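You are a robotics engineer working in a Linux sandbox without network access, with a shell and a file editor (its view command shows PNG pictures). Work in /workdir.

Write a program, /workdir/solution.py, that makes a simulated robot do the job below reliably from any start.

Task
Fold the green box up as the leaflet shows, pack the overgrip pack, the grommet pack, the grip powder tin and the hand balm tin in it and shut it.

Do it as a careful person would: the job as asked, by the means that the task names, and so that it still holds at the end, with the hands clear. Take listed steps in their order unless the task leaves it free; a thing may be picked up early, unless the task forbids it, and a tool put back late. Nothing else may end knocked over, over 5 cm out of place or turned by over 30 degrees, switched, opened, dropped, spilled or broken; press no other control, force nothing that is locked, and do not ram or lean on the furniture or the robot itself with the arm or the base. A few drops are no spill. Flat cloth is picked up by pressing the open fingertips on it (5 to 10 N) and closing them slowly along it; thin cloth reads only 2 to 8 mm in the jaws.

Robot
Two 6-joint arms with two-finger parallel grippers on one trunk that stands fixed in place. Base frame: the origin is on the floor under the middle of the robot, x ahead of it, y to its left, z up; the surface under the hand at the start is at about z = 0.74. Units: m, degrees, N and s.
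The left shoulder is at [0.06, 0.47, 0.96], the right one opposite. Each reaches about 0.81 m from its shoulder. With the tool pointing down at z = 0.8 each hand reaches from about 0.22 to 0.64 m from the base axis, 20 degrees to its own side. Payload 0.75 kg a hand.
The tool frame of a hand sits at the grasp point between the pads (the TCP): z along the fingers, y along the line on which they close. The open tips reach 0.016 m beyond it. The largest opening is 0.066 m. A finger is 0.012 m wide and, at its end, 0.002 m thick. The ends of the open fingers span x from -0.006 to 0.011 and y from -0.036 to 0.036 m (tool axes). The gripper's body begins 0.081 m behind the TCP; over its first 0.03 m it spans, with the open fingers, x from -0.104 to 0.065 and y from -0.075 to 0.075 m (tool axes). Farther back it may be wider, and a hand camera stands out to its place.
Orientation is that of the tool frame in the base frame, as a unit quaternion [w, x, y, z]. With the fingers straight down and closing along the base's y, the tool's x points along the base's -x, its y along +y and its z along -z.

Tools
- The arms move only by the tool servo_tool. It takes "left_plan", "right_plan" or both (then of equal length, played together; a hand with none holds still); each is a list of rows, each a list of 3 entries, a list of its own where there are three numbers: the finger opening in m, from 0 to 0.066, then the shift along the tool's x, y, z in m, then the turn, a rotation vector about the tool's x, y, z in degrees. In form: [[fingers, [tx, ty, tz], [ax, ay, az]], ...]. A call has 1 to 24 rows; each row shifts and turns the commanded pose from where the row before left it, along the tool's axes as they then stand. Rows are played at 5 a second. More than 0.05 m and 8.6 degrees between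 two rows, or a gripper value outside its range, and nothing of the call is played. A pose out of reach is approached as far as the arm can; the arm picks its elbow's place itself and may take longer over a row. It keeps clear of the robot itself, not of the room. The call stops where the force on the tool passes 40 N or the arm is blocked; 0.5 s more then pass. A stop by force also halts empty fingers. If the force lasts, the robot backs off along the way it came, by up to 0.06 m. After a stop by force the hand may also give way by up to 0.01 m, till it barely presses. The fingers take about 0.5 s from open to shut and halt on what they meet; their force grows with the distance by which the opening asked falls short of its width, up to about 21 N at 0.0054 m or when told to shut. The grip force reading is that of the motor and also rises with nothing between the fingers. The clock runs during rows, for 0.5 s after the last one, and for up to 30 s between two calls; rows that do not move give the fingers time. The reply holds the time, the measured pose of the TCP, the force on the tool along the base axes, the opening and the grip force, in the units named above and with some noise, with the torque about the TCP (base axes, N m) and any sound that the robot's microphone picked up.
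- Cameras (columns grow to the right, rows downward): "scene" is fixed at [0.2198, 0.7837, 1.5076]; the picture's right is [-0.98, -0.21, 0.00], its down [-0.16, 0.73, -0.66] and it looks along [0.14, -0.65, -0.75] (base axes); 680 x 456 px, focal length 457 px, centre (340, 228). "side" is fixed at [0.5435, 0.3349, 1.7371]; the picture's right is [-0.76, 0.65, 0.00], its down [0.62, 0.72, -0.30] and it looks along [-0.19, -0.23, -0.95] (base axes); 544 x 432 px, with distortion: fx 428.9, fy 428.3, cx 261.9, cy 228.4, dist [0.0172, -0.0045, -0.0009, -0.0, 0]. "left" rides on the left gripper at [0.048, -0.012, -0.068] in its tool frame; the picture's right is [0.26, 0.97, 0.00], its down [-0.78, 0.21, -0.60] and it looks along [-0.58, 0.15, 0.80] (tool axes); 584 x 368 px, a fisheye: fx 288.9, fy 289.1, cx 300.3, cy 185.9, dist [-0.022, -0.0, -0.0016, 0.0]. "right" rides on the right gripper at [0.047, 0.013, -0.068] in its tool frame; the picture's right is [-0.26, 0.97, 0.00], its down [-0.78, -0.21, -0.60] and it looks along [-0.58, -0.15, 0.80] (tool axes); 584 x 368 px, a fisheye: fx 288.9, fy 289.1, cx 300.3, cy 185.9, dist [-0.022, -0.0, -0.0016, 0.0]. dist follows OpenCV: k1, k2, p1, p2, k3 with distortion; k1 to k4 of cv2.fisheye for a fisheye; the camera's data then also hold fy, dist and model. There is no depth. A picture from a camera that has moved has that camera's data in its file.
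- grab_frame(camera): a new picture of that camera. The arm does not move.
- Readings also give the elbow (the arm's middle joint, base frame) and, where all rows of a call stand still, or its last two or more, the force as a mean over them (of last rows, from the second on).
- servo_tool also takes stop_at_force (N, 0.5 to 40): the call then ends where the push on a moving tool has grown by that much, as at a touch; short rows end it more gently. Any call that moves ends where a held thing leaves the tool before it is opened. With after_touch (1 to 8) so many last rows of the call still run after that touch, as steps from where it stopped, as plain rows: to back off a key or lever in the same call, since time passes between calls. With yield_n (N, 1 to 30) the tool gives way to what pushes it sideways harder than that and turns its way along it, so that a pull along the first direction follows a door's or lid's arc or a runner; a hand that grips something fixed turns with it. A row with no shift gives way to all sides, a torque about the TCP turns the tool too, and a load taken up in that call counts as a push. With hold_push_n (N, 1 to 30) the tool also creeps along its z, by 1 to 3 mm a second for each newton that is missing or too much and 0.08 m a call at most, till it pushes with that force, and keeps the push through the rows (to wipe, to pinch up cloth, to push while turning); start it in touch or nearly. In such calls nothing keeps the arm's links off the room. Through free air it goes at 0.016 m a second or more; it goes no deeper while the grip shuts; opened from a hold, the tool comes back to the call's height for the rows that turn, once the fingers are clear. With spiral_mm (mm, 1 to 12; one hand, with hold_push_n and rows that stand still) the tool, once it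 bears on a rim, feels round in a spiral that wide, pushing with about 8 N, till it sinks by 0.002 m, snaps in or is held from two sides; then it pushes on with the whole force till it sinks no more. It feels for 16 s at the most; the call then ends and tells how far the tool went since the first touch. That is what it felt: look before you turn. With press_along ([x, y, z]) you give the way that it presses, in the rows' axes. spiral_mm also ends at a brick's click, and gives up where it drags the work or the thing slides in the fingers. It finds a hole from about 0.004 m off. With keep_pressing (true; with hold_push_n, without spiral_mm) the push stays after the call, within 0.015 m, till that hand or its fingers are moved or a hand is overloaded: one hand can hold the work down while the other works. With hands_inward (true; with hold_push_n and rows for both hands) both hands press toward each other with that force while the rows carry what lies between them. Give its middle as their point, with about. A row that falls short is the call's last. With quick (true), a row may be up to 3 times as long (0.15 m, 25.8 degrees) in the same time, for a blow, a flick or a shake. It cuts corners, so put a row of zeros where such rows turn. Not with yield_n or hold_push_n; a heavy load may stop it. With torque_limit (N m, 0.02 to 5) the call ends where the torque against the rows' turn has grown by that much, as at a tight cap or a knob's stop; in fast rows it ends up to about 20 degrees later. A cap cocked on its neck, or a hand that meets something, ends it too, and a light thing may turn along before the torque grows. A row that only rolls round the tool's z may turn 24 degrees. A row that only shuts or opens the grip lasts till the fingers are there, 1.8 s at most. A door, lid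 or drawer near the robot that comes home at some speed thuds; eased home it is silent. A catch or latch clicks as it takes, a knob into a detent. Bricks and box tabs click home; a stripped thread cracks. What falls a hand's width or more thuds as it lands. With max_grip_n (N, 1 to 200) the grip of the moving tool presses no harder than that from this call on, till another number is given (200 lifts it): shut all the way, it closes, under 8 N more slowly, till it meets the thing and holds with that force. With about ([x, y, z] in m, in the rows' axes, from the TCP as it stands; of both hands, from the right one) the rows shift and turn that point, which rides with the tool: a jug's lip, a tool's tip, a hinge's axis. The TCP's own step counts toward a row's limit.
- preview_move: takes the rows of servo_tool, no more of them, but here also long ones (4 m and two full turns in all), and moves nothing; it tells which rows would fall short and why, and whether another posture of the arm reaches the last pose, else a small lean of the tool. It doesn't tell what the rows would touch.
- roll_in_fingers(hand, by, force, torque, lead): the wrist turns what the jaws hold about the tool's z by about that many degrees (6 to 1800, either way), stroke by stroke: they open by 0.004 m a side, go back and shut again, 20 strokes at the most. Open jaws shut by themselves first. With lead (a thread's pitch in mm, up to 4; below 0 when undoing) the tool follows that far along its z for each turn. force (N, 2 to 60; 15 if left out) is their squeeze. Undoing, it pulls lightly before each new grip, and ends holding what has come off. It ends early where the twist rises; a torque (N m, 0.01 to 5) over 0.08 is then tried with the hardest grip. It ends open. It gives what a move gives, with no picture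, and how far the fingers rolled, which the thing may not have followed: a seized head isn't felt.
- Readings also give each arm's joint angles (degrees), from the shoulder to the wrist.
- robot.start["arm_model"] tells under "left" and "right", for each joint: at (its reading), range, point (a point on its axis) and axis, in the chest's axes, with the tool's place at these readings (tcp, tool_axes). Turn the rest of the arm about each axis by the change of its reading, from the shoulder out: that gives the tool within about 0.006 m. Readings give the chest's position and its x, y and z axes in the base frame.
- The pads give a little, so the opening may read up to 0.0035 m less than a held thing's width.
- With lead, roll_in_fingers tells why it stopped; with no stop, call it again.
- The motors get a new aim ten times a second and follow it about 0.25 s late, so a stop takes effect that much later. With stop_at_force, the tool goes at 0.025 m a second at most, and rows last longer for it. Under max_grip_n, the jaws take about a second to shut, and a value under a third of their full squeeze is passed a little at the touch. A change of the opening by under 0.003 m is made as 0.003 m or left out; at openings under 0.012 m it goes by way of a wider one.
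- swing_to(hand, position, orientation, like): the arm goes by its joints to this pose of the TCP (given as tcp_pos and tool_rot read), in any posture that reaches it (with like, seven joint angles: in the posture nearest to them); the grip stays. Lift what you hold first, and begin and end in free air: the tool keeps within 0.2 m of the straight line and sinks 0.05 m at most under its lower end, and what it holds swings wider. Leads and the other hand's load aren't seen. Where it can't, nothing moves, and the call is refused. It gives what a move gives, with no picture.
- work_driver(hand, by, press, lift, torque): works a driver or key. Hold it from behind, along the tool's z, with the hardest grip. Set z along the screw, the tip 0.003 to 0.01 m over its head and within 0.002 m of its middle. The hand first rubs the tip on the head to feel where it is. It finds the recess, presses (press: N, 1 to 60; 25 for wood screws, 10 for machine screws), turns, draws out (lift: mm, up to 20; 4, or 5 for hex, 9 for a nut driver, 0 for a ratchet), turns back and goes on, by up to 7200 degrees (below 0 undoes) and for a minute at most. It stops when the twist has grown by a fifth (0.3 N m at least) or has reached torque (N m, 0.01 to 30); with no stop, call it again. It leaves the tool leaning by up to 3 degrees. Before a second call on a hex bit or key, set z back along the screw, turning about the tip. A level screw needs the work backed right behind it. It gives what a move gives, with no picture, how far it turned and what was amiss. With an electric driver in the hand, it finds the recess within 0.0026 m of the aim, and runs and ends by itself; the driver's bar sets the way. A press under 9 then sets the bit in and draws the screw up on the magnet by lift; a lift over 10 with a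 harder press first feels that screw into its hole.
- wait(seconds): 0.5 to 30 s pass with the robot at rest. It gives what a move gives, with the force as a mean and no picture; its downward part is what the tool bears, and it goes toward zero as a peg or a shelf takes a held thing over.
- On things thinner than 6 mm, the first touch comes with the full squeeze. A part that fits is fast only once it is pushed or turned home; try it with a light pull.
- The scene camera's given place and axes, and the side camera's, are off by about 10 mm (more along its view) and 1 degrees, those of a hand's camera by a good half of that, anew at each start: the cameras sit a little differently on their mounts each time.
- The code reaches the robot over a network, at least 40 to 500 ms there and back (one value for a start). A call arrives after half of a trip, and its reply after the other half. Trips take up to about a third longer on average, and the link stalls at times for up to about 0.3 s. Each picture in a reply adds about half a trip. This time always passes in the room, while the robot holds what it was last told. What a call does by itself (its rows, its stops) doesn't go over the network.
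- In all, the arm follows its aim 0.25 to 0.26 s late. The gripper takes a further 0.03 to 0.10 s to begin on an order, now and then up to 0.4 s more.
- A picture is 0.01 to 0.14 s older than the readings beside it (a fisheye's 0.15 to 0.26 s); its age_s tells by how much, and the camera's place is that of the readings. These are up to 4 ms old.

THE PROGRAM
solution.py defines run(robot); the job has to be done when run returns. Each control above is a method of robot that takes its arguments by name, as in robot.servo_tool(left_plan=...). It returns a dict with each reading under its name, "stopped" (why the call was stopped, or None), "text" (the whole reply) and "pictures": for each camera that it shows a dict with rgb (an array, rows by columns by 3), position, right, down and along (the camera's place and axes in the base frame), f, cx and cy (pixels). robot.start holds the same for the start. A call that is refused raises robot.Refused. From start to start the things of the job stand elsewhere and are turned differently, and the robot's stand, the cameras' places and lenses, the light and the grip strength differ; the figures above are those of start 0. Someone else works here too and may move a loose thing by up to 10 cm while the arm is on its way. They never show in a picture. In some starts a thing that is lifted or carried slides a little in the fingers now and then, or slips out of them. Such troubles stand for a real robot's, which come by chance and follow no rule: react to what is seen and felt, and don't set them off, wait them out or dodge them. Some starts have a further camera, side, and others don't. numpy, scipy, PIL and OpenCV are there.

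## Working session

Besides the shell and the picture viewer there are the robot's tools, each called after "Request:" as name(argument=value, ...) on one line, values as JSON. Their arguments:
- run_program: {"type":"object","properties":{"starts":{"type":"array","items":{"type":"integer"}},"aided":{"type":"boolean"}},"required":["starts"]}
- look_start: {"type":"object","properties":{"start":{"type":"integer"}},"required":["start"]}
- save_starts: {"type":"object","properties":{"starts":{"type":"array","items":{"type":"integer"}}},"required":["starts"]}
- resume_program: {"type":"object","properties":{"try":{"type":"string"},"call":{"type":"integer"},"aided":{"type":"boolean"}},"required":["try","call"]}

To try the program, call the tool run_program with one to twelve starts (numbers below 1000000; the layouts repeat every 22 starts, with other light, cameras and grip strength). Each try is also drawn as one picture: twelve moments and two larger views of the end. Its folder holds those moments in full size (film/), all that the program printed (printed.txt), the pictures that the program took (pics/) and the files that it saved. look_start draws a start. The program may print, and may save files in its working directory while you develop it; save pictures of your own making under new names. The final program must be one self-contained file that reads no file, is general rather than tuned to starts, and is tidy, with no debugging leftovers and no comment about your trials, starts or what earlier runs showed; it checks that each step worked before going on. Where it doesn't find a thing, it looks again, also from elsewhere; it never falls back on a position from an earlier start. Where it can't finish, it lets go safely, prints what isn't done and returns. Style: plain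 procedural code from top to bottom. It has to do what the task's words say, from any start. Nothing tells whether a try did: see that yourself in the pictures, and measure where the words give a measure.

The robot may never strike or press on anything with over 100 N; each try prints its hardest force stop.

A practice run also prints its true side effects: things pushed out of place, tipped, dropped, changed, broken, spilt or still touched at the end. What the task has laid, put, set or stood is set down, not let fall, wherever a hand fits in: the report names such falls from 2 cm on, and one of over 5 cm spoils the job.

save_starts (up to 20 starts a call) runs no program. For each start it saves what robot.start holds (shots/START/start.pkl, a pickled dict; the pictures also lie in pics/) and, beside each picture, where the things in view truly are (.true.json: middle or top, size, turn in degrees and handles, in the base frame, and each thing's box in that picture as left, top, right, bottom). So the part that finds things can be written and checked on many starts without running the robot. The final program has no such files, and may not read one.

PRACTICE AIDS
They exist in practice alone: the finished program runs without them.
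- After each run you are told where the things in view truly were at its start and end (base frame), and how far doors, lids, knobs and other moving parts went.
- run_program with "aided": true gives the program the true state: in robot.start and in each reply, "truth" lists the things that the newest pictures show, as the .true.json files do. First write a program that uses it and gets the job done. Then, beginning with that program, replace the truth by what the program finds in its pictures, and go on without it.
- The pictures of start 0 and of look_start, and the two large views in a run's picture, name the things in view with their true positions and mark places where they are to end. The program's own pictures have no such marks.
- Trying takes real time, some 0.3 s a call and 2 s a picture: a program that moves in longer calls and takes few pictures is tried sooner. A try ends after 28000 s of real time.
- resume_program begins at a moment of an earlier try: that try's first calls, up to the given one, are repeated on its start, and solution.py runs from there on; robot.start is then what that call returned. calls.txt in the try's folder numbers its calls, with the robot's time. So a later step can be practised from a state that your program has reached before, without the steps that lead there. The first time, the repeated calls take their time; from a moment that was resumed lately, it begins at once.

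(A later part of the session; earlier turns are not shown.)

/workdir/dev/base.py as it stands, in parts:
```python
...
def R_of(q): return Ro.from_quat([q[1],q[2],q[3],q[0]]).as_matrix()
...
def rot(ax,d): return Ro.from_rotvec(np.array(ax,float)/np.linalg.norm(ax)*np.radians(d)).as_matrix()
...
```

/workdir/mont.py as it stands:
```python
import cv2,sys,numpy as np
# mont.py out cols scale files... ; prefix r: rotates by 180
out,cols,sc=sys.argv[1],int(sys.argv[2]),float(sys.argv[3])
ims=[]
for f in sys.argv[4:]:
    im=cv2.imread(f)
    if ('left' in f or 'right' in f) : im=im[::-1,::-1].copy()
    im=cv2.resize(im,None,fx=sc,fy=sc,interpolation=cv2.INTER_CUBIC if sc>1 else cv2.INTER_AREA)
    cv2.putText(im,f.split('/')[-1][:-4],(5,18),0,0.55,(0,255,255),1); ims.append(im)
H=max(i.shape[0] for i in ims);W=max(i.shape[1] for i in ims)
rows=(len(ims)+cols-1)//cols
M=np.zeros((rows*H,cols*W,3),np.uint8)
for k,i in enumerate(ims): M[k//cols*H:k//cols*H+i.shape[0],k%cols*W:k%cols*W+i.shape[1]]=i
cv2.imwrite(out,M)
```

```bash
cd /workdir; d=$(ls -d runs/* | tail -1); ls $d; cut -c1-900 $d/printed.txt
```

```text
calls.txt
film
film.png
log.pkl
pics
printed.txt
solution.py
go left [0.3531 0.0236 0.9869] err [-0.5  0.1  0.1] rot [0.  0.2 0. ] dq [ 0.   0.1 -0.1 -0.2  0.2 -0. ] F [-10.2, 14.5, -6.7] None 0.8
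go left [0.3531 0.0236 0.9869] err [-0.4  0.1  0.3] rot [0.  0.2 0.1] dq [ 0.   0.1 -0.2 -0.2  0.3 -0. ] F [-9.9, 14.2, -6.0] None 1.7
go left [0.3531 0.0236 0.9869] err [-0.3  0.1  0.4] rot [0.  0.1 0.1] dq [ 0.   0.1 -0.2 -0.2  0.3 -0. ] F [-8.7, 12.6, -7.0] None 2.6
dict_keys(['stopped', 'text', 't', 'left_tcp_pos', 'left_tool_rot', 'left_contact_force', 'left_mean force', 'left_torque', 'left_opening', 'left_finger_force', 'left_joint angles', 'left_elbow', 'right_tcp_pos', 'right_tool_rot', 'right_contact_force', 'right_mean force', 'right_torque', 'right_opening', 'right_finger_force', 'right_joint angles', 'right_elbow', "left joints allow a turn about the tool's z of", 'chest position', 'chest axes', 'truth', 'pictures'])
{'stopped': None, 'text': 'every row is in reach', 'every row is in reach': '', 'truth': [{'name': 'green box', 'centre': [0.375, 0.03, 0.741], 'size': [0.173, 0.153, 0.003], 'yaw': 4.0, 'tilt': 0, 'foot_top_z': [0.74, 0.743]}, {'name': 'overgrip pack', 'centre': [0.418, -0.375, 0.758], 'size': [0.056, 0.04, 0.021], 'yaw': 148.0, 'tilt': 0, 'foot_top_z': [0.748, 0.769]}, {'name': 'green box inside', 'top': [0.374, 0.032, 0.743], 'size': [0.146, 0.116], 'yaw': 4.0}, {'name': 'grommet pack', 'centre': [0.35, -0.332, 0.758], 'size': [0.047, 0.035, 0.02], 'yaw': 148.0, 'tilt': 0, 'foot_top_z': [0.748, 0.768]}, {'name': 'grip powder tin', 'centre': [0.475, -0.287, 0.758], 'size': [0.044, 0.044, 0.02], 'yaw': 148.0, 'tilt': 0, 'foot_top_z': [0.748, 0.768]}, {'name': 'hand balm tin', 'centre': [0.407, -0.244, 0.758], 'size': [0.04, 0.04, 0.02], 'yaw': 148.0, 'tilt': 0, 'foot_top_z': [0.748, 0.7
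{'stopped': None, 'text': 'left hand would fall short: row 1 (row 1: the arm is stretched; short by 0.458 m and 0.0 degrees; no clear posture reaches the last pose from here)', 'left hand would fall short': 'row 1 (row 1: the arm is stretched; short by 0.458 m and 0.0 degrees; no clear posture reaches the last pose from here)', 'truth': [{'name': 'green box', 'centre': [0.375, 0.03, 0.741], 'size': [0.173, 0.153, 0.003], 'yaw': 4.0, 'tilt': 0, 'foot_top_z': [0.74, 0.743]}, {'name': 'overgrip pack', 'centre': [0.418, -0.375, 0.758], 'size': [0.056, 0.04, 0.021], 'yaw': 148.0, 'tilt': 0, 'foot_top_z': [0.748, 0.769]}, {'name': 'green box inside', 'top': [0.374, 0.032, 0.743], 'size': [0.146, 0.116], 'yaw': 4.0}, {'name': 'grommet pack', 'centre': [0.35, -0.332, 0.758], 'size': [0.047, 0.035, 0.02], 'yaw': 148.0, 'tilt': 0, 'foot_top_z': [0.748, 0.768]}, {'name': 'grip powder tin', 'centre'
go right [ 0.3  -0.35  1.05] err [ 5.2  0.  -2. ] rot [-0.2  0.2 -0.2] dq [-0.5  1.1 -0.6  0.  -0.2 -0.4] F [11.9, 4.4, 5.1] None 4.5
go left [0.4  0.25 0.98] err [ 2.  -2.6 -7.5] rot [-0.2  0.4  0.2] dq [-0.   1.  -0.2 -0.3 -0.5  0.1] F [18.9, -9.9, -0.1] None 6.8
go left [0.36 0.1  0.98] err [1.  1.7 4.5] rot [-0.4 -0.3  0.2] dq [ 0.3 -0.7  0.3 -0.1 -0.1  0. ] F [-19.7, 17.9, -6.5] None 10.2
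go left [0.36 0.25 0.88] err [-2.3 -2.4 -7.1] rot [0.  1.2 0.1] dq [-0.2  1.2 -0.2 -0.6  0.1  0. ] F [15.6, -9.3, -3.2] None 13.8
go left [0.4  0.25 0.86] err [-0.9 -1.2 -6. ] rot [-0.3  1.6  0.2] dq [ 0.4  1.3 -0.6 -1.4  0.6  1. ] F [14.0, -6.8, -3.8] None 16.8
go left [0.33 0.15 0.84] err [-0.5  1.5  5. ] rot [-0.6  0.3  0.1] dq [ 0.3 -0.9  0.3 -0.7  0.4  0.7] F [-8.6, 10.3, 2.6] None 20.0
go left [0.44 0.15 0.84] err [-2.7 -1.5  5.1] rot [-0.7  0.   0. ] dq [-0.1 -0.9  0.5 -0.7  0.   0.2] F [-14.5, 10.3, 0.3] None 23.0
go left [0.3  0.   0.84] err [1.5 3.1 4.3] rot [-0.6  0.   0. ] dq [ 0.3 -1.1  1.3 -0.3 -0.7  0.5] F [-9.4, 19.4, -0.5] None 26.6
go left [ 0.44 -0.05  0.84] err [-2.3  2.2  4.5] rot [-0.   0.2  0.2] dq [-0.1 -1.1  1.1  0.   0.  -0.3] F [-13.6, 18.8, 1.3] None 30.2
go left [0.37 0.1  0.9 ] err [-0.5 -4.3 -9.9] rot [-0.   0.6  0.6] dq [-0.2  1.4 -0.5 -0.4 -0.5 -0.7] F [12.2, -14.4, -2.5] None 33.6
go left [ 0.37 -0.03  0.86] err [0.8 2.8 4. ] rot [-0.1 -0.2  0. ] dq [ 0.1 -1.   1.   0.1 -0.1  0.2] F [-13.4, 19.9, -0.4] None 36.8
go left [0.37 0.1  0.9 ] err [ 0.5 -2.2 -8.4] rot [ 0.3  0.7 -0.4] dq [ 0.   1.3 -0.5 -0.4 -0.1  0.6] F [11.0, -13.7, -2.8] None 42.3
go left [0.37 0.1  0.95] err [ -2.1   1.9 -13.4] rot [ 0.9  1.1 -0.3] dq [ 0.   1.   1.  -0.3 -0.7  0.4] F [-0.8, 1.1, -7.9] None 45.7
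go left [0.37 0.2  0.85] err [-1.7 -3.2 -6.5] rot [ 0.2  0.7 -0.1] dq [-0.3  1.2 -0.4 -0.4 -0.   0.1] F [12.1, -11.7, -4.6] None 48.9
go left [0.48 0.15 0.93] err [-5.4  1.1 -9.6] rot [0.6 1.5 0.4] dq [-0.2  0.5  0.8 -0.3  0.3 -0.5] F [-4.8, 4.0, -5.1] None 54.3
go left [0.52 0.05 0.96] err [-1.2  3.4  5.2] rot [-0.7  0.2  0. ] dq [ 0.4 -1.3  1.3 -0.9 -0.4  0.4] F [-15.0, 17.8, -4.2] None 57.3
go left [0.3  0.4  1.05] err [ 1.6 -1.1 -1.2] rot [-1.3 -0.1  0. ] dq [ 0.8  0.1  0.1 -1.1 -0.7  0.9] F [10.5, -4.0, 4.5] None 62.5
go right [ 0.33 -0.1   0.98] err [ 1.5 -4.7  0.8] rot [-0.6 -0.9  0. ] dq [-0.1 -0.8  0.9 -1.  -0.2 -0.3] F [-14.6, -15.0, -5.8] None 66.5
go right [ 0.4  -0.1   0.86] err [4.7 0.5 6.7] rot [ 0.1 -0.3 -0.2] dq [-0.3 -0.  -1.2 -0.2  1.  -0.1] F [3.6, 2.9, 4.4] None 69.7
go right [ 0.37 -0.05  0.9 ] err [ 1.6 -2.7 -0.4] rot [-0.6 -0.3 -0.3] dq [-0.1 -0.   0.1 -0.6  0.3  0.4] F [-7.1, -10.0, 0.7] None 74.2
go right [0.37 0.05 0.9 ] err [-0.7 -4.  -2.3] rot [-1.3  0.1  0.2] dq [ 0.  -0.   0.2 -0.6  1.   0. ] F [-11.2, -19.3, -0.2] None 77.4
go right [0.37 0.05 0.9 ] err [  0.7  -2.3 -23.2] rot [-2.4  0.8  0.3] dq [-0.1  2.6 -0.7 -0.3  0.5 -0.4] F [12.8, 22.1, -2.7] None 82.0
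go right [ 0.52 -0.05  0.97] err [-0.7  0.4 -0.7] rot [-0.2  0.3 -0.2] dq [ 0.   0.3 -0.6  0.1  0.7  0. ] F [-17.4, -17.1, -5.1] None 85.6
go right [ 0.56 -0.1   0.96] err [ -0.2   1.2 -22.4] rot [-1.4  1.5 -0.2] dq [ 0.2  2.4 -0.6 -0.1  0.5  0.2] F [19.1, 19.8, 0.7] None 88.4
go right [ 0.3  -0.35  1.05] err [ 3.1  0.7 -2.2] rot [-0.1  0.1  0.2] dq [-0.1  0.7 -0.2 -0.1 -0.3 -0.4] F [10.8, 6.9, 3.8] None 93.3
go left [0.35 0.5  0.8 ] err [ 0.1 -5.8  4.3] rot [-1.4 -0.2  0. ] dq [-0.2 -0.9 -0.  -2.4  0.9  1.8] F [0.2, -1.3, 4.9] None 100.5
go left [0.35 0.5  0.78] err [ 1.5 -5.2  4.7] rot [-1.4 -0.3  0.2] dq [-0.1 -0.8 -0.1 -2.7  0.8  2.1] F [3.6, -0.5, 6.0] None 101.4
go left [0.35  0.5   0.777] err [ 1.6 -5.5  2.8] rot [-1.4 -0.3  0.2] dq [-0.1 -0.5 -0.1 -2.8  0.5  2.2] F [2.7, 0.5, 6.6] None 102.3
go left [0.35  0.5   0.774] err [ 1.6 -5.4  2.6] rot [-1.4 -0.3  0.2] dq [-0.1 -0.4 -0.1 -2.8  0.4  2.2] F [3.4, -0.8, 5.2] None 103.2
go left [0.35  0.5   0.771] err [ 1.3 -5.3  1.8] rot [-1.4 -0.2  0. ] dq [-0.1 -0.3 -0.2 -2.9  0.4  2.5] F [1.4, -0.6, 6.5] None 104.1
go left [0.35  0.5   0.768] err [ 1.1 -5.4  1.7] rot [-1.5 -0.2  0.1] dq [-0.  -0.2 -0.1 -2.9  0.4  2.5] F [-0.3, -1.4, 5.9] None 105.0
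go left [0.35  0.5   0.765] err [ 1.  -5.4  1.9] rot [-1.5 -0.2  0.1] dq [-0.  -0.3 -0.1 -3.   0.5  2.5] F [0.2, -0.8, 5.5] None 105.9
go left [0.35  0.5   0.762] err [ 1.2 -5.2  2.2] rot [-1.4 -0.2  0.2] dq [-0.  -0.4 -0.1 -3.1  0.4  2.5] F [0.9, -0.1, 6.3] None 106.8
go left [0.35  0.5   0.759] err [ 1.3 -5.3  2. ] rot [-1.4 -0.2  0.2] dq [-0.  -0.4 -0.1 -3.1  0.4  2.5] F [1.1, 0.8, 4.9] None 107.7
go left [0.35  0.5   0.756] err [ 0.3 -5.2  1.4] rot [-1.5  0.   0.1] dq [-0.  -0.2 -0.1 -3.2  0.5  2.7] F [-2.5, -1.0, 5.1] None 108.6
go left [0.35  0.5   0.753] err [ 0.8 -5.   3.4] rot [-1.5 -0.1  0.1] dq [-0.  -0.7 -0.1 -3.2  0.8  2.8] F [-4.3, -0.2, 16.3] None 109.5
go left [0.35 0.5  0.75] err [ 1.  -4.9  6.2] rot [-1.4 -0.2  0.1] dq [-0.  -1.2 -0.1 -3.2  1.2  2.8] F [-7.3, 1.4, 29.2] None 110.4
go left [0.35  0.5   0.747] err [ 1.  -4.8  9.1] rot [-1.4 -0.3  0.1] dq [-0.  -1.8  0.1 -3.2  1.7  2.8] F [-9.7, 0.3, 37.9] None 111.3
go left [0.35  0.5   0.744] err [ 0.6 -6.1 12.6] rot [-1.3 -0.2  0. ] dq [-0.3 -2.5  0.1 -2.9  2.5  2.3] F [-1.0, -1.0, -0.5] stopped in row 1 (left hand): the force on the tool passed its limit at 52 N (the readings are from after the stop); the commanded pose is now the measured one 112.3
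go left [0.35 0.5  0.8 ] err [-5.5 -5.2  3.1] rot [-1.4  1.  -0.2] dq [-0.1 -0.8  0.3 -2.1  1.7  1.8] F [-2.9, -2.2, -9.7] None 114.9
go left [0.35 0.5  0.8 ] err [-4.6 -5.2  4.2] rot [-1.4  1.  -0.1] dq [-0.  -1.   0.2 -2.   2.   1.7] F [-1.1, -0.9, -9.2] None 117.3
go left [0.351 0.5   0.8  ] err [-5.7 -5.2  4.5] rot [-1.4  1.  -0.1] dq [ 0.  -1.1  0.3 -2.   1.9  1.7] F [-1.2, -1.3, -10.1] None 118.2
go left [0.352 0.5   0.8  ] err [-6.5 -5.1  5.2] rot [-1.4  1.1 -0.1] dq [ 0.  -1.2  0.3 -2.   2.2  1.7] F [-3.2, -0.3, -10.0] None 119.1
go left [0.353 0.5   0.8  ] err [-4.9 -4.8  6.3] rot [-1.4  0.8 -0.1] dq [ 0.1 -1.4  0.2 -2.   2.1  1.8] F [-4.5, -1.4, -7.4] None 120.0
go left [0.354 0.5   0.8  ] err [-4.6 -4.5  7.1] rot [-1.3  0.7 -0.1] dq [ 0.1 -1.5  0.2 -2.   2.1  1.8] F [-5.5, -0.6, -6.6] None 120.9
go left [0.355 0.5   0.8  ] err [-4.4 -4.3  7.7] rot [-1.3  0.5  0. ] dq [ 0.1 -1.6  0.3 -2.   2.1  1.7] F [-6.6, -0.7, -4.8] None 121.8
go left [0.356 0.5   0.8  ] err [-4.9 -4.3  8.2] rot [-1.3  0.5  0. ] dq [ 0.1 -1.8  0.4 -2.   2.2  1.7] F [-7.1, -0.9, -4.6] None 122.7
go left [0.357 0.5   0.8  ] err [-3.7 -4.3  9.2] rot [-1.3  0.3  0. ] dq [ 0.1 -2.   0.3 -2.   2.2  1.7] F [-7.1, 0.6, -2.9] None 123.6
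go left [0.358 0.5   0.8  ] err [-3.8 -3.9  9.8] rot [-1.3  0.3  0.1] dq [ 0.2 -2.1  0.3 -2.   2.2  1.7] F [-7.8, 0.3, -4.6] None 124.5
go left [0.359 0.5   0.8  ] err [-3.4 -3.9 10.3] rot [-1.3  0.1  0.1] dq [ 0.2 -2.2  0.3 -2.   2.2  1.7] F [-9.6, 0.3, -1.2] None 125.4
go left [0.36 0.5  0.8 ] err [-2.1 -3.8 11.7] rot [-1.1 -0.2  0.1] dq [ 0.2 -2.4  0.1 -2.   2.1  1.7] F [-9.7, -1.0, 0.2] None 126.3
go left [0.361 0.5   0.8  ] err [-1.4 -3.3 12.5] rot [-1.1 -0.5  0.1] dq [ 0.2 -2.5  0.1 -2.   2.1  1.7] F [-12.4, -1.1, 0.5] None 127.2
go left [0.361 0.5   0.8  ] err [-1.1 -3.2 12.6] rot [-1.1 -0.5  0.1] dq [ 0.2 -2.4  0.  -2.   2.1  1.7] F [-10.7, -1.0, 0.4] None 128.1
go left [0.361 0.501 0.8  ] err [-0.7 -4.3 12.7] rot [-1.1 -0.5  0.1] dq [ 0.  -2.4  0.1 -2.   2.2  1.5] F [-7.9, -2.3, 1.5] None 129.0
go left [0.361 0.502 0.8  ] err [-1.4 -4.4 12.9] rot [-1.3 -0.2  0.2] dq [ 0.  -2.4 -0.  -2.   2.4  1.4] F [-8.4, -2.8, 0.4] None 129.9
go left [0.361 0.503 0.8  ] err [-1.3 -4.7 13. ] rot [-1.3 -0.2  0.2] dq [-0.1 -2.4  0.  -2.   2.4  1.3] F [-10.0, -1.9, -0.1] None 130.8
go left [0.361 0.504 0.8  ] err [-1.2 -4.6 12.9] rot [-1.3 -0.2  0.2] dq [-0.  -2.4 -0.1 -2.   2.4  1.4] F [-9.5, -2.4, 0.9] None 131.7
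go left [0.361 0.505 0.8  ] err [-1.  -4.4 12.9] rot [-1.3 -0.3  0.2] dq [ 0.1 -2.4 -0.  -2.   2.4  1.4] F [-7.3, -1.5, 1.6] None 132.6
go left [0.361 0.506 0.8  ] err [-0.9 -4.3 13.1] rot [-1.3 -0.3  0.2] dq [ 0.1 -2.5 -0.  -2.   2.4  1.4] F [-7.0, -1.9, 1.6] None 133.4
go left [0.361 0.507 0.8  ] err [-0.7 -5.  13.2] rot [-1.3 -0.3  0.2] dq [-0.1 -2.5 -0.1 -2.   2.4  1.3] F [-5.0, -0.8, 1.3] None 134.3
go left [0.361 0.508 0.8  ] err [-0.8 -4.7 13.2] rot [-1.3 -0.3  0.2] dq [-0.1 -2.5 -0.1 -2.   2.4  1.3] F [-7.9, -1.9, 1.0] None 135.2
go left [0.361 0.509 0.8  ] err [-0.6 -4.8 13.4] rot [-1.1 -0.5  0.1] dq [-0.1 -2.5 -0.  -2.   2.4  1.4] F [-7.5, -2.0, 1.4] None 136.1
go left [0.361 0.51  0.8  ] err [-0.6 -4.9 13.2] rot [-1.3 -0.3  0.1] dq [-0.1 -2.4 -0.  -2.   2.4  1.4] F [-7.7, -3.3, 3.6] None 137.0
go left [0.361 0.511 0.8  ] err [-0.4 -4.8 13.1] rot [-1.3 -0.3  0.1] dq [-0.1 -2.4 -0.1 -2.   2.4  1.4] F [-8.5, -1.9, 1.2] None 137.9
go left [0.361 0.511 0.8  ] err [-0.2 -4.6 13.2] rot [-1.3 -0.3  0.1] dq [-0.1 -2.4 -0.1 -2.   2.4  1.4] F [-9.0, -3.2, 1.3] None 138.8
go left [0.361 0.51  0.8  ] err [ 0.  -3.6 13.3] rot [-1.3 -0.3  0.1] dq [ 0.1 -2.4 -0.1 -2.   2.4  1.6] F [-4.8, -0.1, 3.4] None 139.7
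go left [0.361 0.509 0.8  ] err [ 0.  -2.6 13.2] rot [-1.3 -0.3  0.1] dq [ 0.3 -2.4 -0.1 -2.   2.4  1.8] F [-1.9, 0.2, 3.4] None 140.6
go left [0.361 0.508 0.8  ] err [ 0.1 -2.9 13.3] rot [-1.3 -0.3  0. ] dq [ 0.3 -2.4 -0.3 -2.   2.5  1.8] F [-4.2, 0.6, 3.5] None 141.5
go left [0.361 0.507 0.8  ] err [ 0.3 -2.8 13.3] rot [-1.3 -0.3  0.1] dq [ 0.3 -2.4 -0.3 -2.   2.5  1.8] F [-5.1, 0.4, 1.6] None 142.4
go left [0.361 0.506 0.8  ] err [ 0.6 -2.6 13.3] rot [-1.3 -0.3  0.1] dq [ 0.3 -2.4 -0.3 -2.   2.5  1.8] F [-4.1, 0.8, 1.2] None 143.3
go left [0.361 0.505 0.8  ] err [ 0.7 -2.1 13.3] rot [-1.3 -0.3  0.1] dq [ 0.4 -2.3 -0.3 -2.   2.5  1.9] F [-1.4, 1.0, 1.7] None 144.2
go left [0.361 0.504 0.8  ] err [ 0.9 -1.7 13.2] rot [-1.3 -0.3  0.1] dq [ 0.5 -2.3 -0.4 -1.9  2.5  1.9] F [-0.8, 1.0, 2.9] None 145.1
go left [0.361 0.503 0.8  ] err [ 0.9 -1.4 13.4] rot [-1.3 -0.3  0.1] dq [ 0.5 -2.2 -0.4 -1.9  2.5  1.9] F [-0.3, 0.9, 4.2] None 146.0
go left [0.361 0.502 0.8  ] err [ 1.  -2.3 13.1] rot [-1.3 -0.3  0.2] dq [ 0.3 -2.2 -0.4 -1.9  2.5  1.7] F [-0.1, 1.9, 1.3] None 146.9
go left [0.361 0.501 0.8  ] err [ 0.8 -2.1 13.3] rot [-1.3 -0.3  0.1] dq [ 0.4 -2.2 -0.4 -1.9  2.5  1.8] F [-1.9, 0.9, 1.5] None 147.8
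go left [0.361 0.5   0.8  ] err [ 1.  -2.7 13. ] rot [-1.3 -0.3  0.1] dq [ 0.3 -2.2 -0.5 -1.9  2.4  1.8] F [1.1, 0.7, 3.7] None 148.7
                                                                                                                                                                                                                                                                                                                                                                                                                                                                                                                                                                                                                                                                                                                                                                                                                                                                                                                                    
```

```bash
cd /workdir; d=runs/004_start1; ls $d/pics/*.png | tr '\n' ' ' | sed "s#$d/pics/##g"; python3 mont.py v/m.png 4 0.8 $(ls $d/pics/*_left.png $d/pics/*_right.png | grep -v 000_ | head -25)
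```

```text
000_left.png 000_right.png 000_scene.png 000_side.png 010_left.png 013_left.png 017_left.png 020_left.png 024_left.png 027_left.png 031_left.png 034_left.png 038_left.png 041_left.png 045_left.png 048_left.png 052_left.png 056_left.png 059_left.png 063_left.png 067_right.png 070_right.png 074_right.png 077_right.png 081_right.png 084_right.png 088_right.png 092_right.png 094_scene.png 096_side.png 115_left.png 118_left.png 
```

View /workdir/v/m.png

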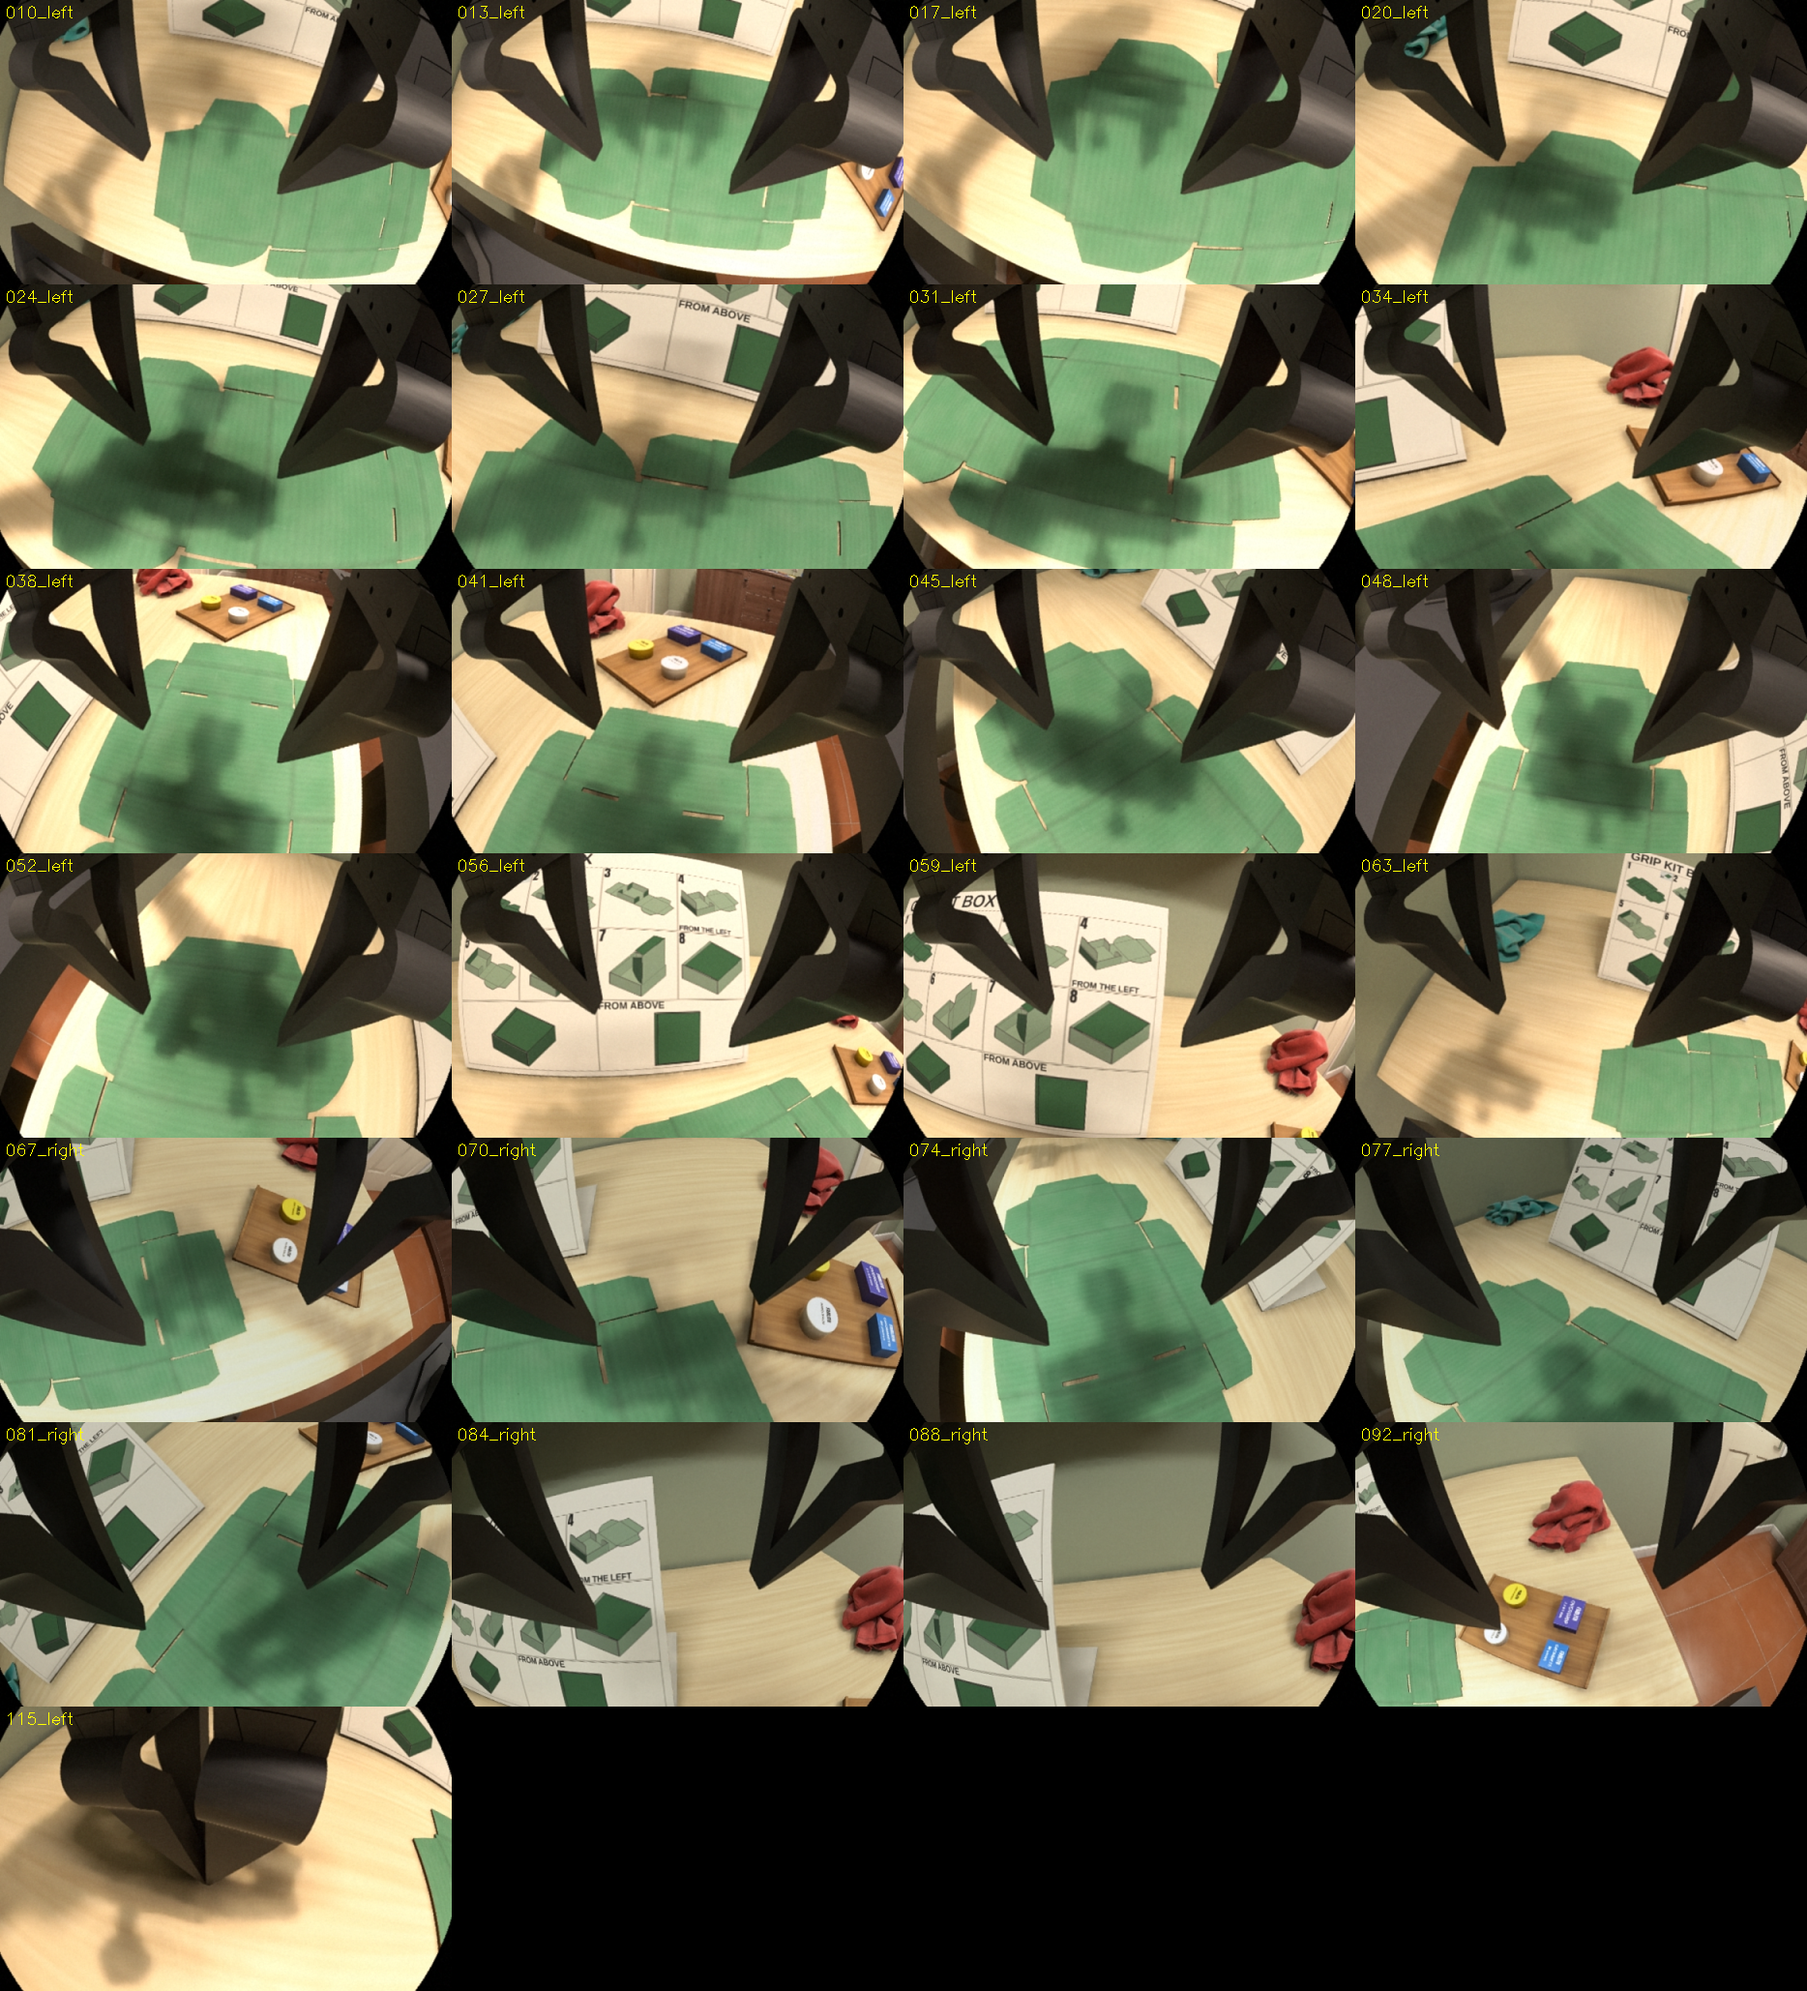

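```bash
cd /workdir; cat > dev/cam.py <<'E'
def cam_pose(pic):
    u,_,vt=np.linalg.svd(np.array([pic['right'],pic['down'],pic['along']],float).T)
    return np.array(pic['position'],float),u@vt
def to_pixels(pic,c):
    """camera-frame points -> pixels"""
    x,y,z=c[...,0],c[...,1],c[...,2]
    k=pic.get('dist'); model=pic.get('model')
    if model=='fisheye':
        r=np.hypot(x,y)+1e-12; t=np.arctan2(r,z); t2=np.minimum(t,1.5)**2
        s=t*(1+t2*(k[0]+t2*(k[1]+t2*(k[2]+t2*k[3]))))/r
        u,v=x*s,y*s
    else:
        z=np.maximum(z,1e-4); u,v=x/z,y/z
        if k is not None:
            r2=np.minimum(u*u+v*v,2.0); s=1+r2*(k[0]+r2*(k[1]+r2*k[4])); ok=r2<2.0
            u,v=u*s+ok*(2*k[2]*u*v+k[3]*(r2+2*u*u)),v*s+ok*(k[2]*(r2+2*v*v)+2*k[3]*u*v)
    return np.stack([pic['cx']+pic['f']*u,pic['cy']+pic.get('fy',pic['f'])*v],-1)
def project(pic,P,pose=None):
    p,R=pose or cam_pose(pic)
    return to_pixels(pic,(np.asarray(P)-p)@R)
def rectify(pic,o,R,xr,yr,res,z=0,pose=None):
    gx,gy=np.meshgrid(np.arange(xr[0],xr[1],res),np.arange(yr[0],yr[1],res),indexing='ij')
    P=np.stack([gx,gy,0*gx+z],-1)@R.T+o
    uv=project(pic,P,pose).astype(np.float32)
    return cv2.remap(pic['rgb'],uv[...,0],uv[...,1],cv2.INTER_CUBIC)
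E
cat > t2.py <<'E'
exec(open('dev/base.py').read());exec(open('dev/cam.py').read())
import json,glob
log=pickle.load(open('runs/004_start1/log.pkl','rb'))
for s in range(24):
    d=pickle.load(open(f'shots/{s}/start.pkl','rb')); out=[]
    for h in('left','right'):
        p=d['pictures'][h]; R=R_of(d[h+'_tool_rot']); cp,cR=cam_pose(p)
        out+=[(1000*R.T@(cp-d[h+'_tcp_pos'])).round(0),(R.T@cR[:,2]).round(2),p.get('model'),p['f'],p['rgb'].shape[:2]]
    print(s,*out)
# hinge geometry in the box frame, averaged over starts
acc={}
for s in range(22):
    T={}
    for f in glob.glob(f'shots/{s}/pics/*.true.json'):
        for t in json.load(open(f))['things']: T[t['name']]=t
    d=np.array(T['green box back wall']['centre'])-T['green box wall top']['centre']; yaw=np.degrees(np.arctan2(-d[0],d[1]))
    for n,t in T.items():
        if 'moves' in t:
            for k in('pivot','centre','handles'):
                if k in t: acc.setdefault((n,k),[]).append(rot(Z,-yaw)@(np.ravel(t[k])-T['green box']['centre']))
for k in sorted(acc): print(k,(1000*np.mean(acc[k],0)).round(1)[:2],len(acc[k]))
o=np.array([0.375,0.03,0.743]);R=rot(Z,4)
ims=[rectify(log[i][2],o,R,(-.17,.17),(-.22,.35),0.001) for i in (1,4,8,11,18,25)]
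cv2.imwrite('v/m.png',np.vstack([np.hstack(ims[:3]),np.hstack(ims[3:])])[...,::-1])
E
python3 t2.py
```

```text
0 [ 47. -12. -67.] [-0.58  0.15  0.8 ] fisheye 288.9 (368, 584) [ 48.  12. -68.] [-0.57 -0.15  0.8 ] fisheye 288.9 (368, 584)
1 [ 47. -13. -68.] [-0.58  0.15  0.8 ] fisheye 288.9 (368, 584) [ 48.  13. -68.] [-0.58 -0.15  0.8 ] fisheye 288.9 (368, 584)
2 [ 47. -12. -67.] [-0.58  0.15  0.8 ] fisheye 288.9 (368, 584) [ 48.  12. -68.] [-0.58 -0.15  0.8 ] fisheye 288.9 (368, 584)
3 [ 47. -14. -68.] [-0.58  0.15  0.8 ] fisheye 288.9 (368, 584) [ 48.  13. -69.] [-0.58 -0.15  0.8 ] fisheye 288.9 (368, 584)
4 [ 48. -13. -68.] [-0.58  0.15  0.8 ] fisheye 288.9 (368, 584) [ 48.  14. -69.] [-0.58 -0.15  0.8 ] fisheye 288.9 (368, 584)
5 [ 49. -12. -68.] [-0.58  0.15  0.8 ] fisheye 288.9 (368, 584) [ 47.  13. -69.] [-0.58 -0.15  0.8 ] fisheye 288.9 (368, 584)
6 [ 49. -13. -67.] [-0.58  0.15  0.8 ] fisheye 288.9 (368, 584) [ 47.  13. -69.] [-0.58 -0.15  0.8 ] fisheye 288.9 (368, 584)
7 [ 47. -14. -67.] [-0.58  0.15  0.8 ] fisheye 288.9 (368, 584) [ 47.  13. -67.] [-0.58 -0.15  0.8 ] fisheye 288.9 (368, 584)
8 [ 47. -13. -68.] [-0.58  0.15  0.8 ] fisheye 288.9 (368, 584) [ 48.  13. -69.] [-0.58 -0.15  0.8 ] fisheye 288.9 (368, 584)
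9 [ 48. -12. -67.] [-0.58  0.15  0.8 ] fisheye 288.9 (368, 584) [ 47.  12. -69.] [-0.58 -0.15  0.8 ] fisheye 288.9 (368, 584)
10 [ 47. -13. -68.] [-0.58  0.16  0.8 ] fisheye 288.9 (368, 584) [ 48.  13. -69.] [-0.58 -0.15  0.8 ] fisheye 288.9 (368, 584)
11 [ 47. -12. -68.] [-0.58  0.15  0.8 ] fisheye 288.9 (368, 584) [ 48.  12. -69.] [-0.58 -0.15  0.8 ] fisheye 288.9 (368, 584)
12 [ 48. -12. -67.] [-0.58  0.15  0.8 ] fisheye 288.9 (368, 584) [ 47.  13. -69.] [-0.58 -0.15  0.8 ] fisheye 288.9 (368, 584)
13 [ 48. -12. -68.] [-0.58  0.15  0.8 ] fisheye 288.9 (368, 584) [ 47.  12. -68.] [-0.58 -0.15  0.8 ] fisheye 288.9 (368, 584)
14 [ 48. -12. -67.] [-0.58  0.15  0.8 ] fisheye 288.9 (368, 584) [ 46.  13. -69.] [-0.58 -0.15  0.8 ] fisheye 288.9 (368, 584)
15 [ 48. -13. -67.] [-0.58  0.15  0.8 ] fisheye 288.9 (368, 584) [ 47.  14. -69.] [-0.58 -0.15  0.8 ] fisheye 288.9 (368, 584)
16 [ 48. -13. -67.] [-0.58  0.15  0.8 ] fisheye 288.9 (368, 584) [ 47.  13. -69.] [-0.58 -0.15  0.8 ] fisheye 288.9 (368, 584)
17 [ 48. -13. -68.] [-0.58  0.15  0.8 ] fisheye 288.9 (368, 584) [ 47.  14. -69.] [-0.58 -0.15  0.8 ] fisheye 288.9 (368, 584)
18 [ 49. -12. -67.] [-0.58  0.16  0.8 ] fisheye 288.9 (368, 584) [ 47.  12. -69.] [-0.58 -0.15  0.8 ] fisheye 288.9 (368, 584)
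19 [ 47. -13. -68.] [-0.58  0.15  0.8 ] fisheye 288.9 (368, 584) [ 48.  13. -68.] [-0.58 -0.15  0.8 ] fisheye 288.9 (368, 584)
20 [ 48. -13. -67.] [-0.58  0.15  0.8 ] fisheye 288.9 (368, 584) [ 47.  13. -69.] [-0.58 -0.15  0.8 ] fisheye 288.9 (368, 584)
21 [ 47. -12. -68.] [-0.58  0.15  0.8 ] fisheye 288.9 (368, 584) [ 48.  12. -69.] [-0.58 -0.15  0.8 ] fisheye 288.9 (368, 584)
22 [ 48. -13. -68.] [-0.58  0.15  0.8 ] fisheye 288.9 (368, 584) [ 47.  13. -69.] [-0.58 -0.15  0.8 ] fisheye 288.9 (368, 584)
23 [ 47. -13. -67.] [-0.58  0.15  0.8 ] fisheye 288.9 (368, 584) [ 48.  13. -69.] [-0.58 -0.15  0.8 ] fisheye 288.9 (368, 584)
('green box back wall', 'centre') [ -0.1 103.2] 22
('green box back wall', 'pivot') [-0.1 76.6] 22
('green box front wall', 'centre') [  -0.2 -103.1] 22
('green box front wall', 'pivot') [ -0.1 -76.5] 22
('green box inner wall', 'centre') [  -0.1 -162.5] 20
('green box inner wall', 'handles') [  -0.2 -180.7] 20
('green box inner wall', 'pivot') [  -0.1 -136.3] 20
('green box left back ear', 'centre') [-113.1  102.7] 17
('green box left back ear', 'handles') [-102.6  125.4] 17
('green box left back ear', 'pivot') [-113.8   73.2] 17
('green box left front ear', 'centre') [-113.2 -102.5] 21
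('green box left front ear', 'handles') [-102.6 -125.2] 21
('green box left front ear', 'pivot') [-113.8  -73.2] 21
('green box left lid wing', 'centre') [-102.5  204.6] 4
('green box left lid wing', 'handles') [-119.2  217.2] 4
('green box left lid wing', 'pivot') [-82.4 201. ] 4
('green box left side', 'centre') [-113.2    0.2] 22
('green box left side', 'pivot') [-86.6   0.1] 22
('green box lid', 'centre') [ -0.4 201. ] 3
('green box lid', 'pivot') [ -0.1 129.3] 3
('green box right back ear', 'centre') [112.7 102.6] 6
('green box right back ear', 'handles') [108.7 125.2] 6
('green box right back ear', 'pivot') [113.7  73.3] 6
('green box right front ear', 'centre') [ 113.  -102.5] 17
('green box right front ear', 'handles') [ 108.6 -125.1] 17
('green box right front ear', 'pivot') [113.7 -73.2] 17
('green box right side', 'centre') [113.    0.1] 21
('green box right side', 'pivot') [86.4  0.1] 21
('green box wall top', 'centre') [  -0.1 -133.2] 22
('green box wall top', 'pivot') [   0.  -129.5] 22
```

View /workdir/v/m.png

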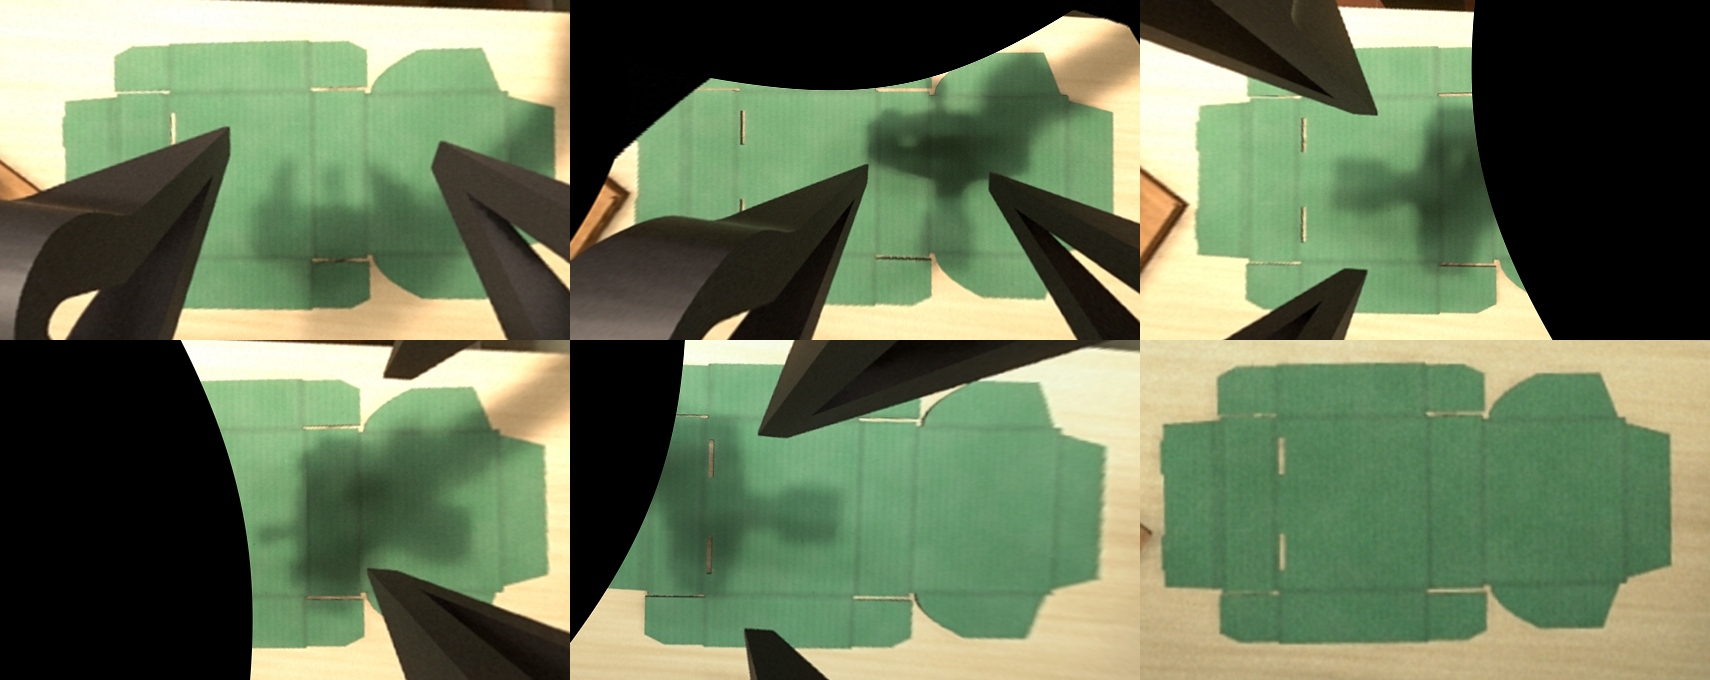

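```bash
cd /workdir; cat > t3.py <<'E'
exec(open('dev/base.py').read());exec(open('dev/cam.py').read())
log=pickle.load(open('runs/004_start1/log.pkl','rb'))
o=np.array([0.375,0.03,0.743]);R=rot(Z,4)
a=rectify(log[25][2],o+[-0.006,-0.008,0],R,(-.15,.15),(-.2,.33),0.0004)
for y in range(-200,330,20):
    cv2.line(a,(int((y+200)*2.5),365),(int((y+200)*2.5),385),(255,0,0)); cv2.putText(a,str(y),(int((y+200)*2.5)-10,400),0,0.35,(255,255,0))
for x in range(-140,150,20):
    cv2.line(a,(490,int((x+150)*2.5)),(510,int((x+150)*2.5)),(255,0,0))
ms=[]
for h in('left','right'):
    m=np.zeros((368,584))
    for s in range(24):
        d=pickle.load(open(f'shots/{s}/start.pkl','rb')); m+=d['pictures'][h]['rgb'].max(2)<55
    ms.append(m/24*255)
m=np.zeros((368,a.shape[1],3),np.uint8); m[:,:1168]=np.hstack(ms)[...,None]
cv2.imwrite('v/m.png',np.vstack([a,m])[...,::-1])
E
python3 t3.py
```

```text
(no output)
```

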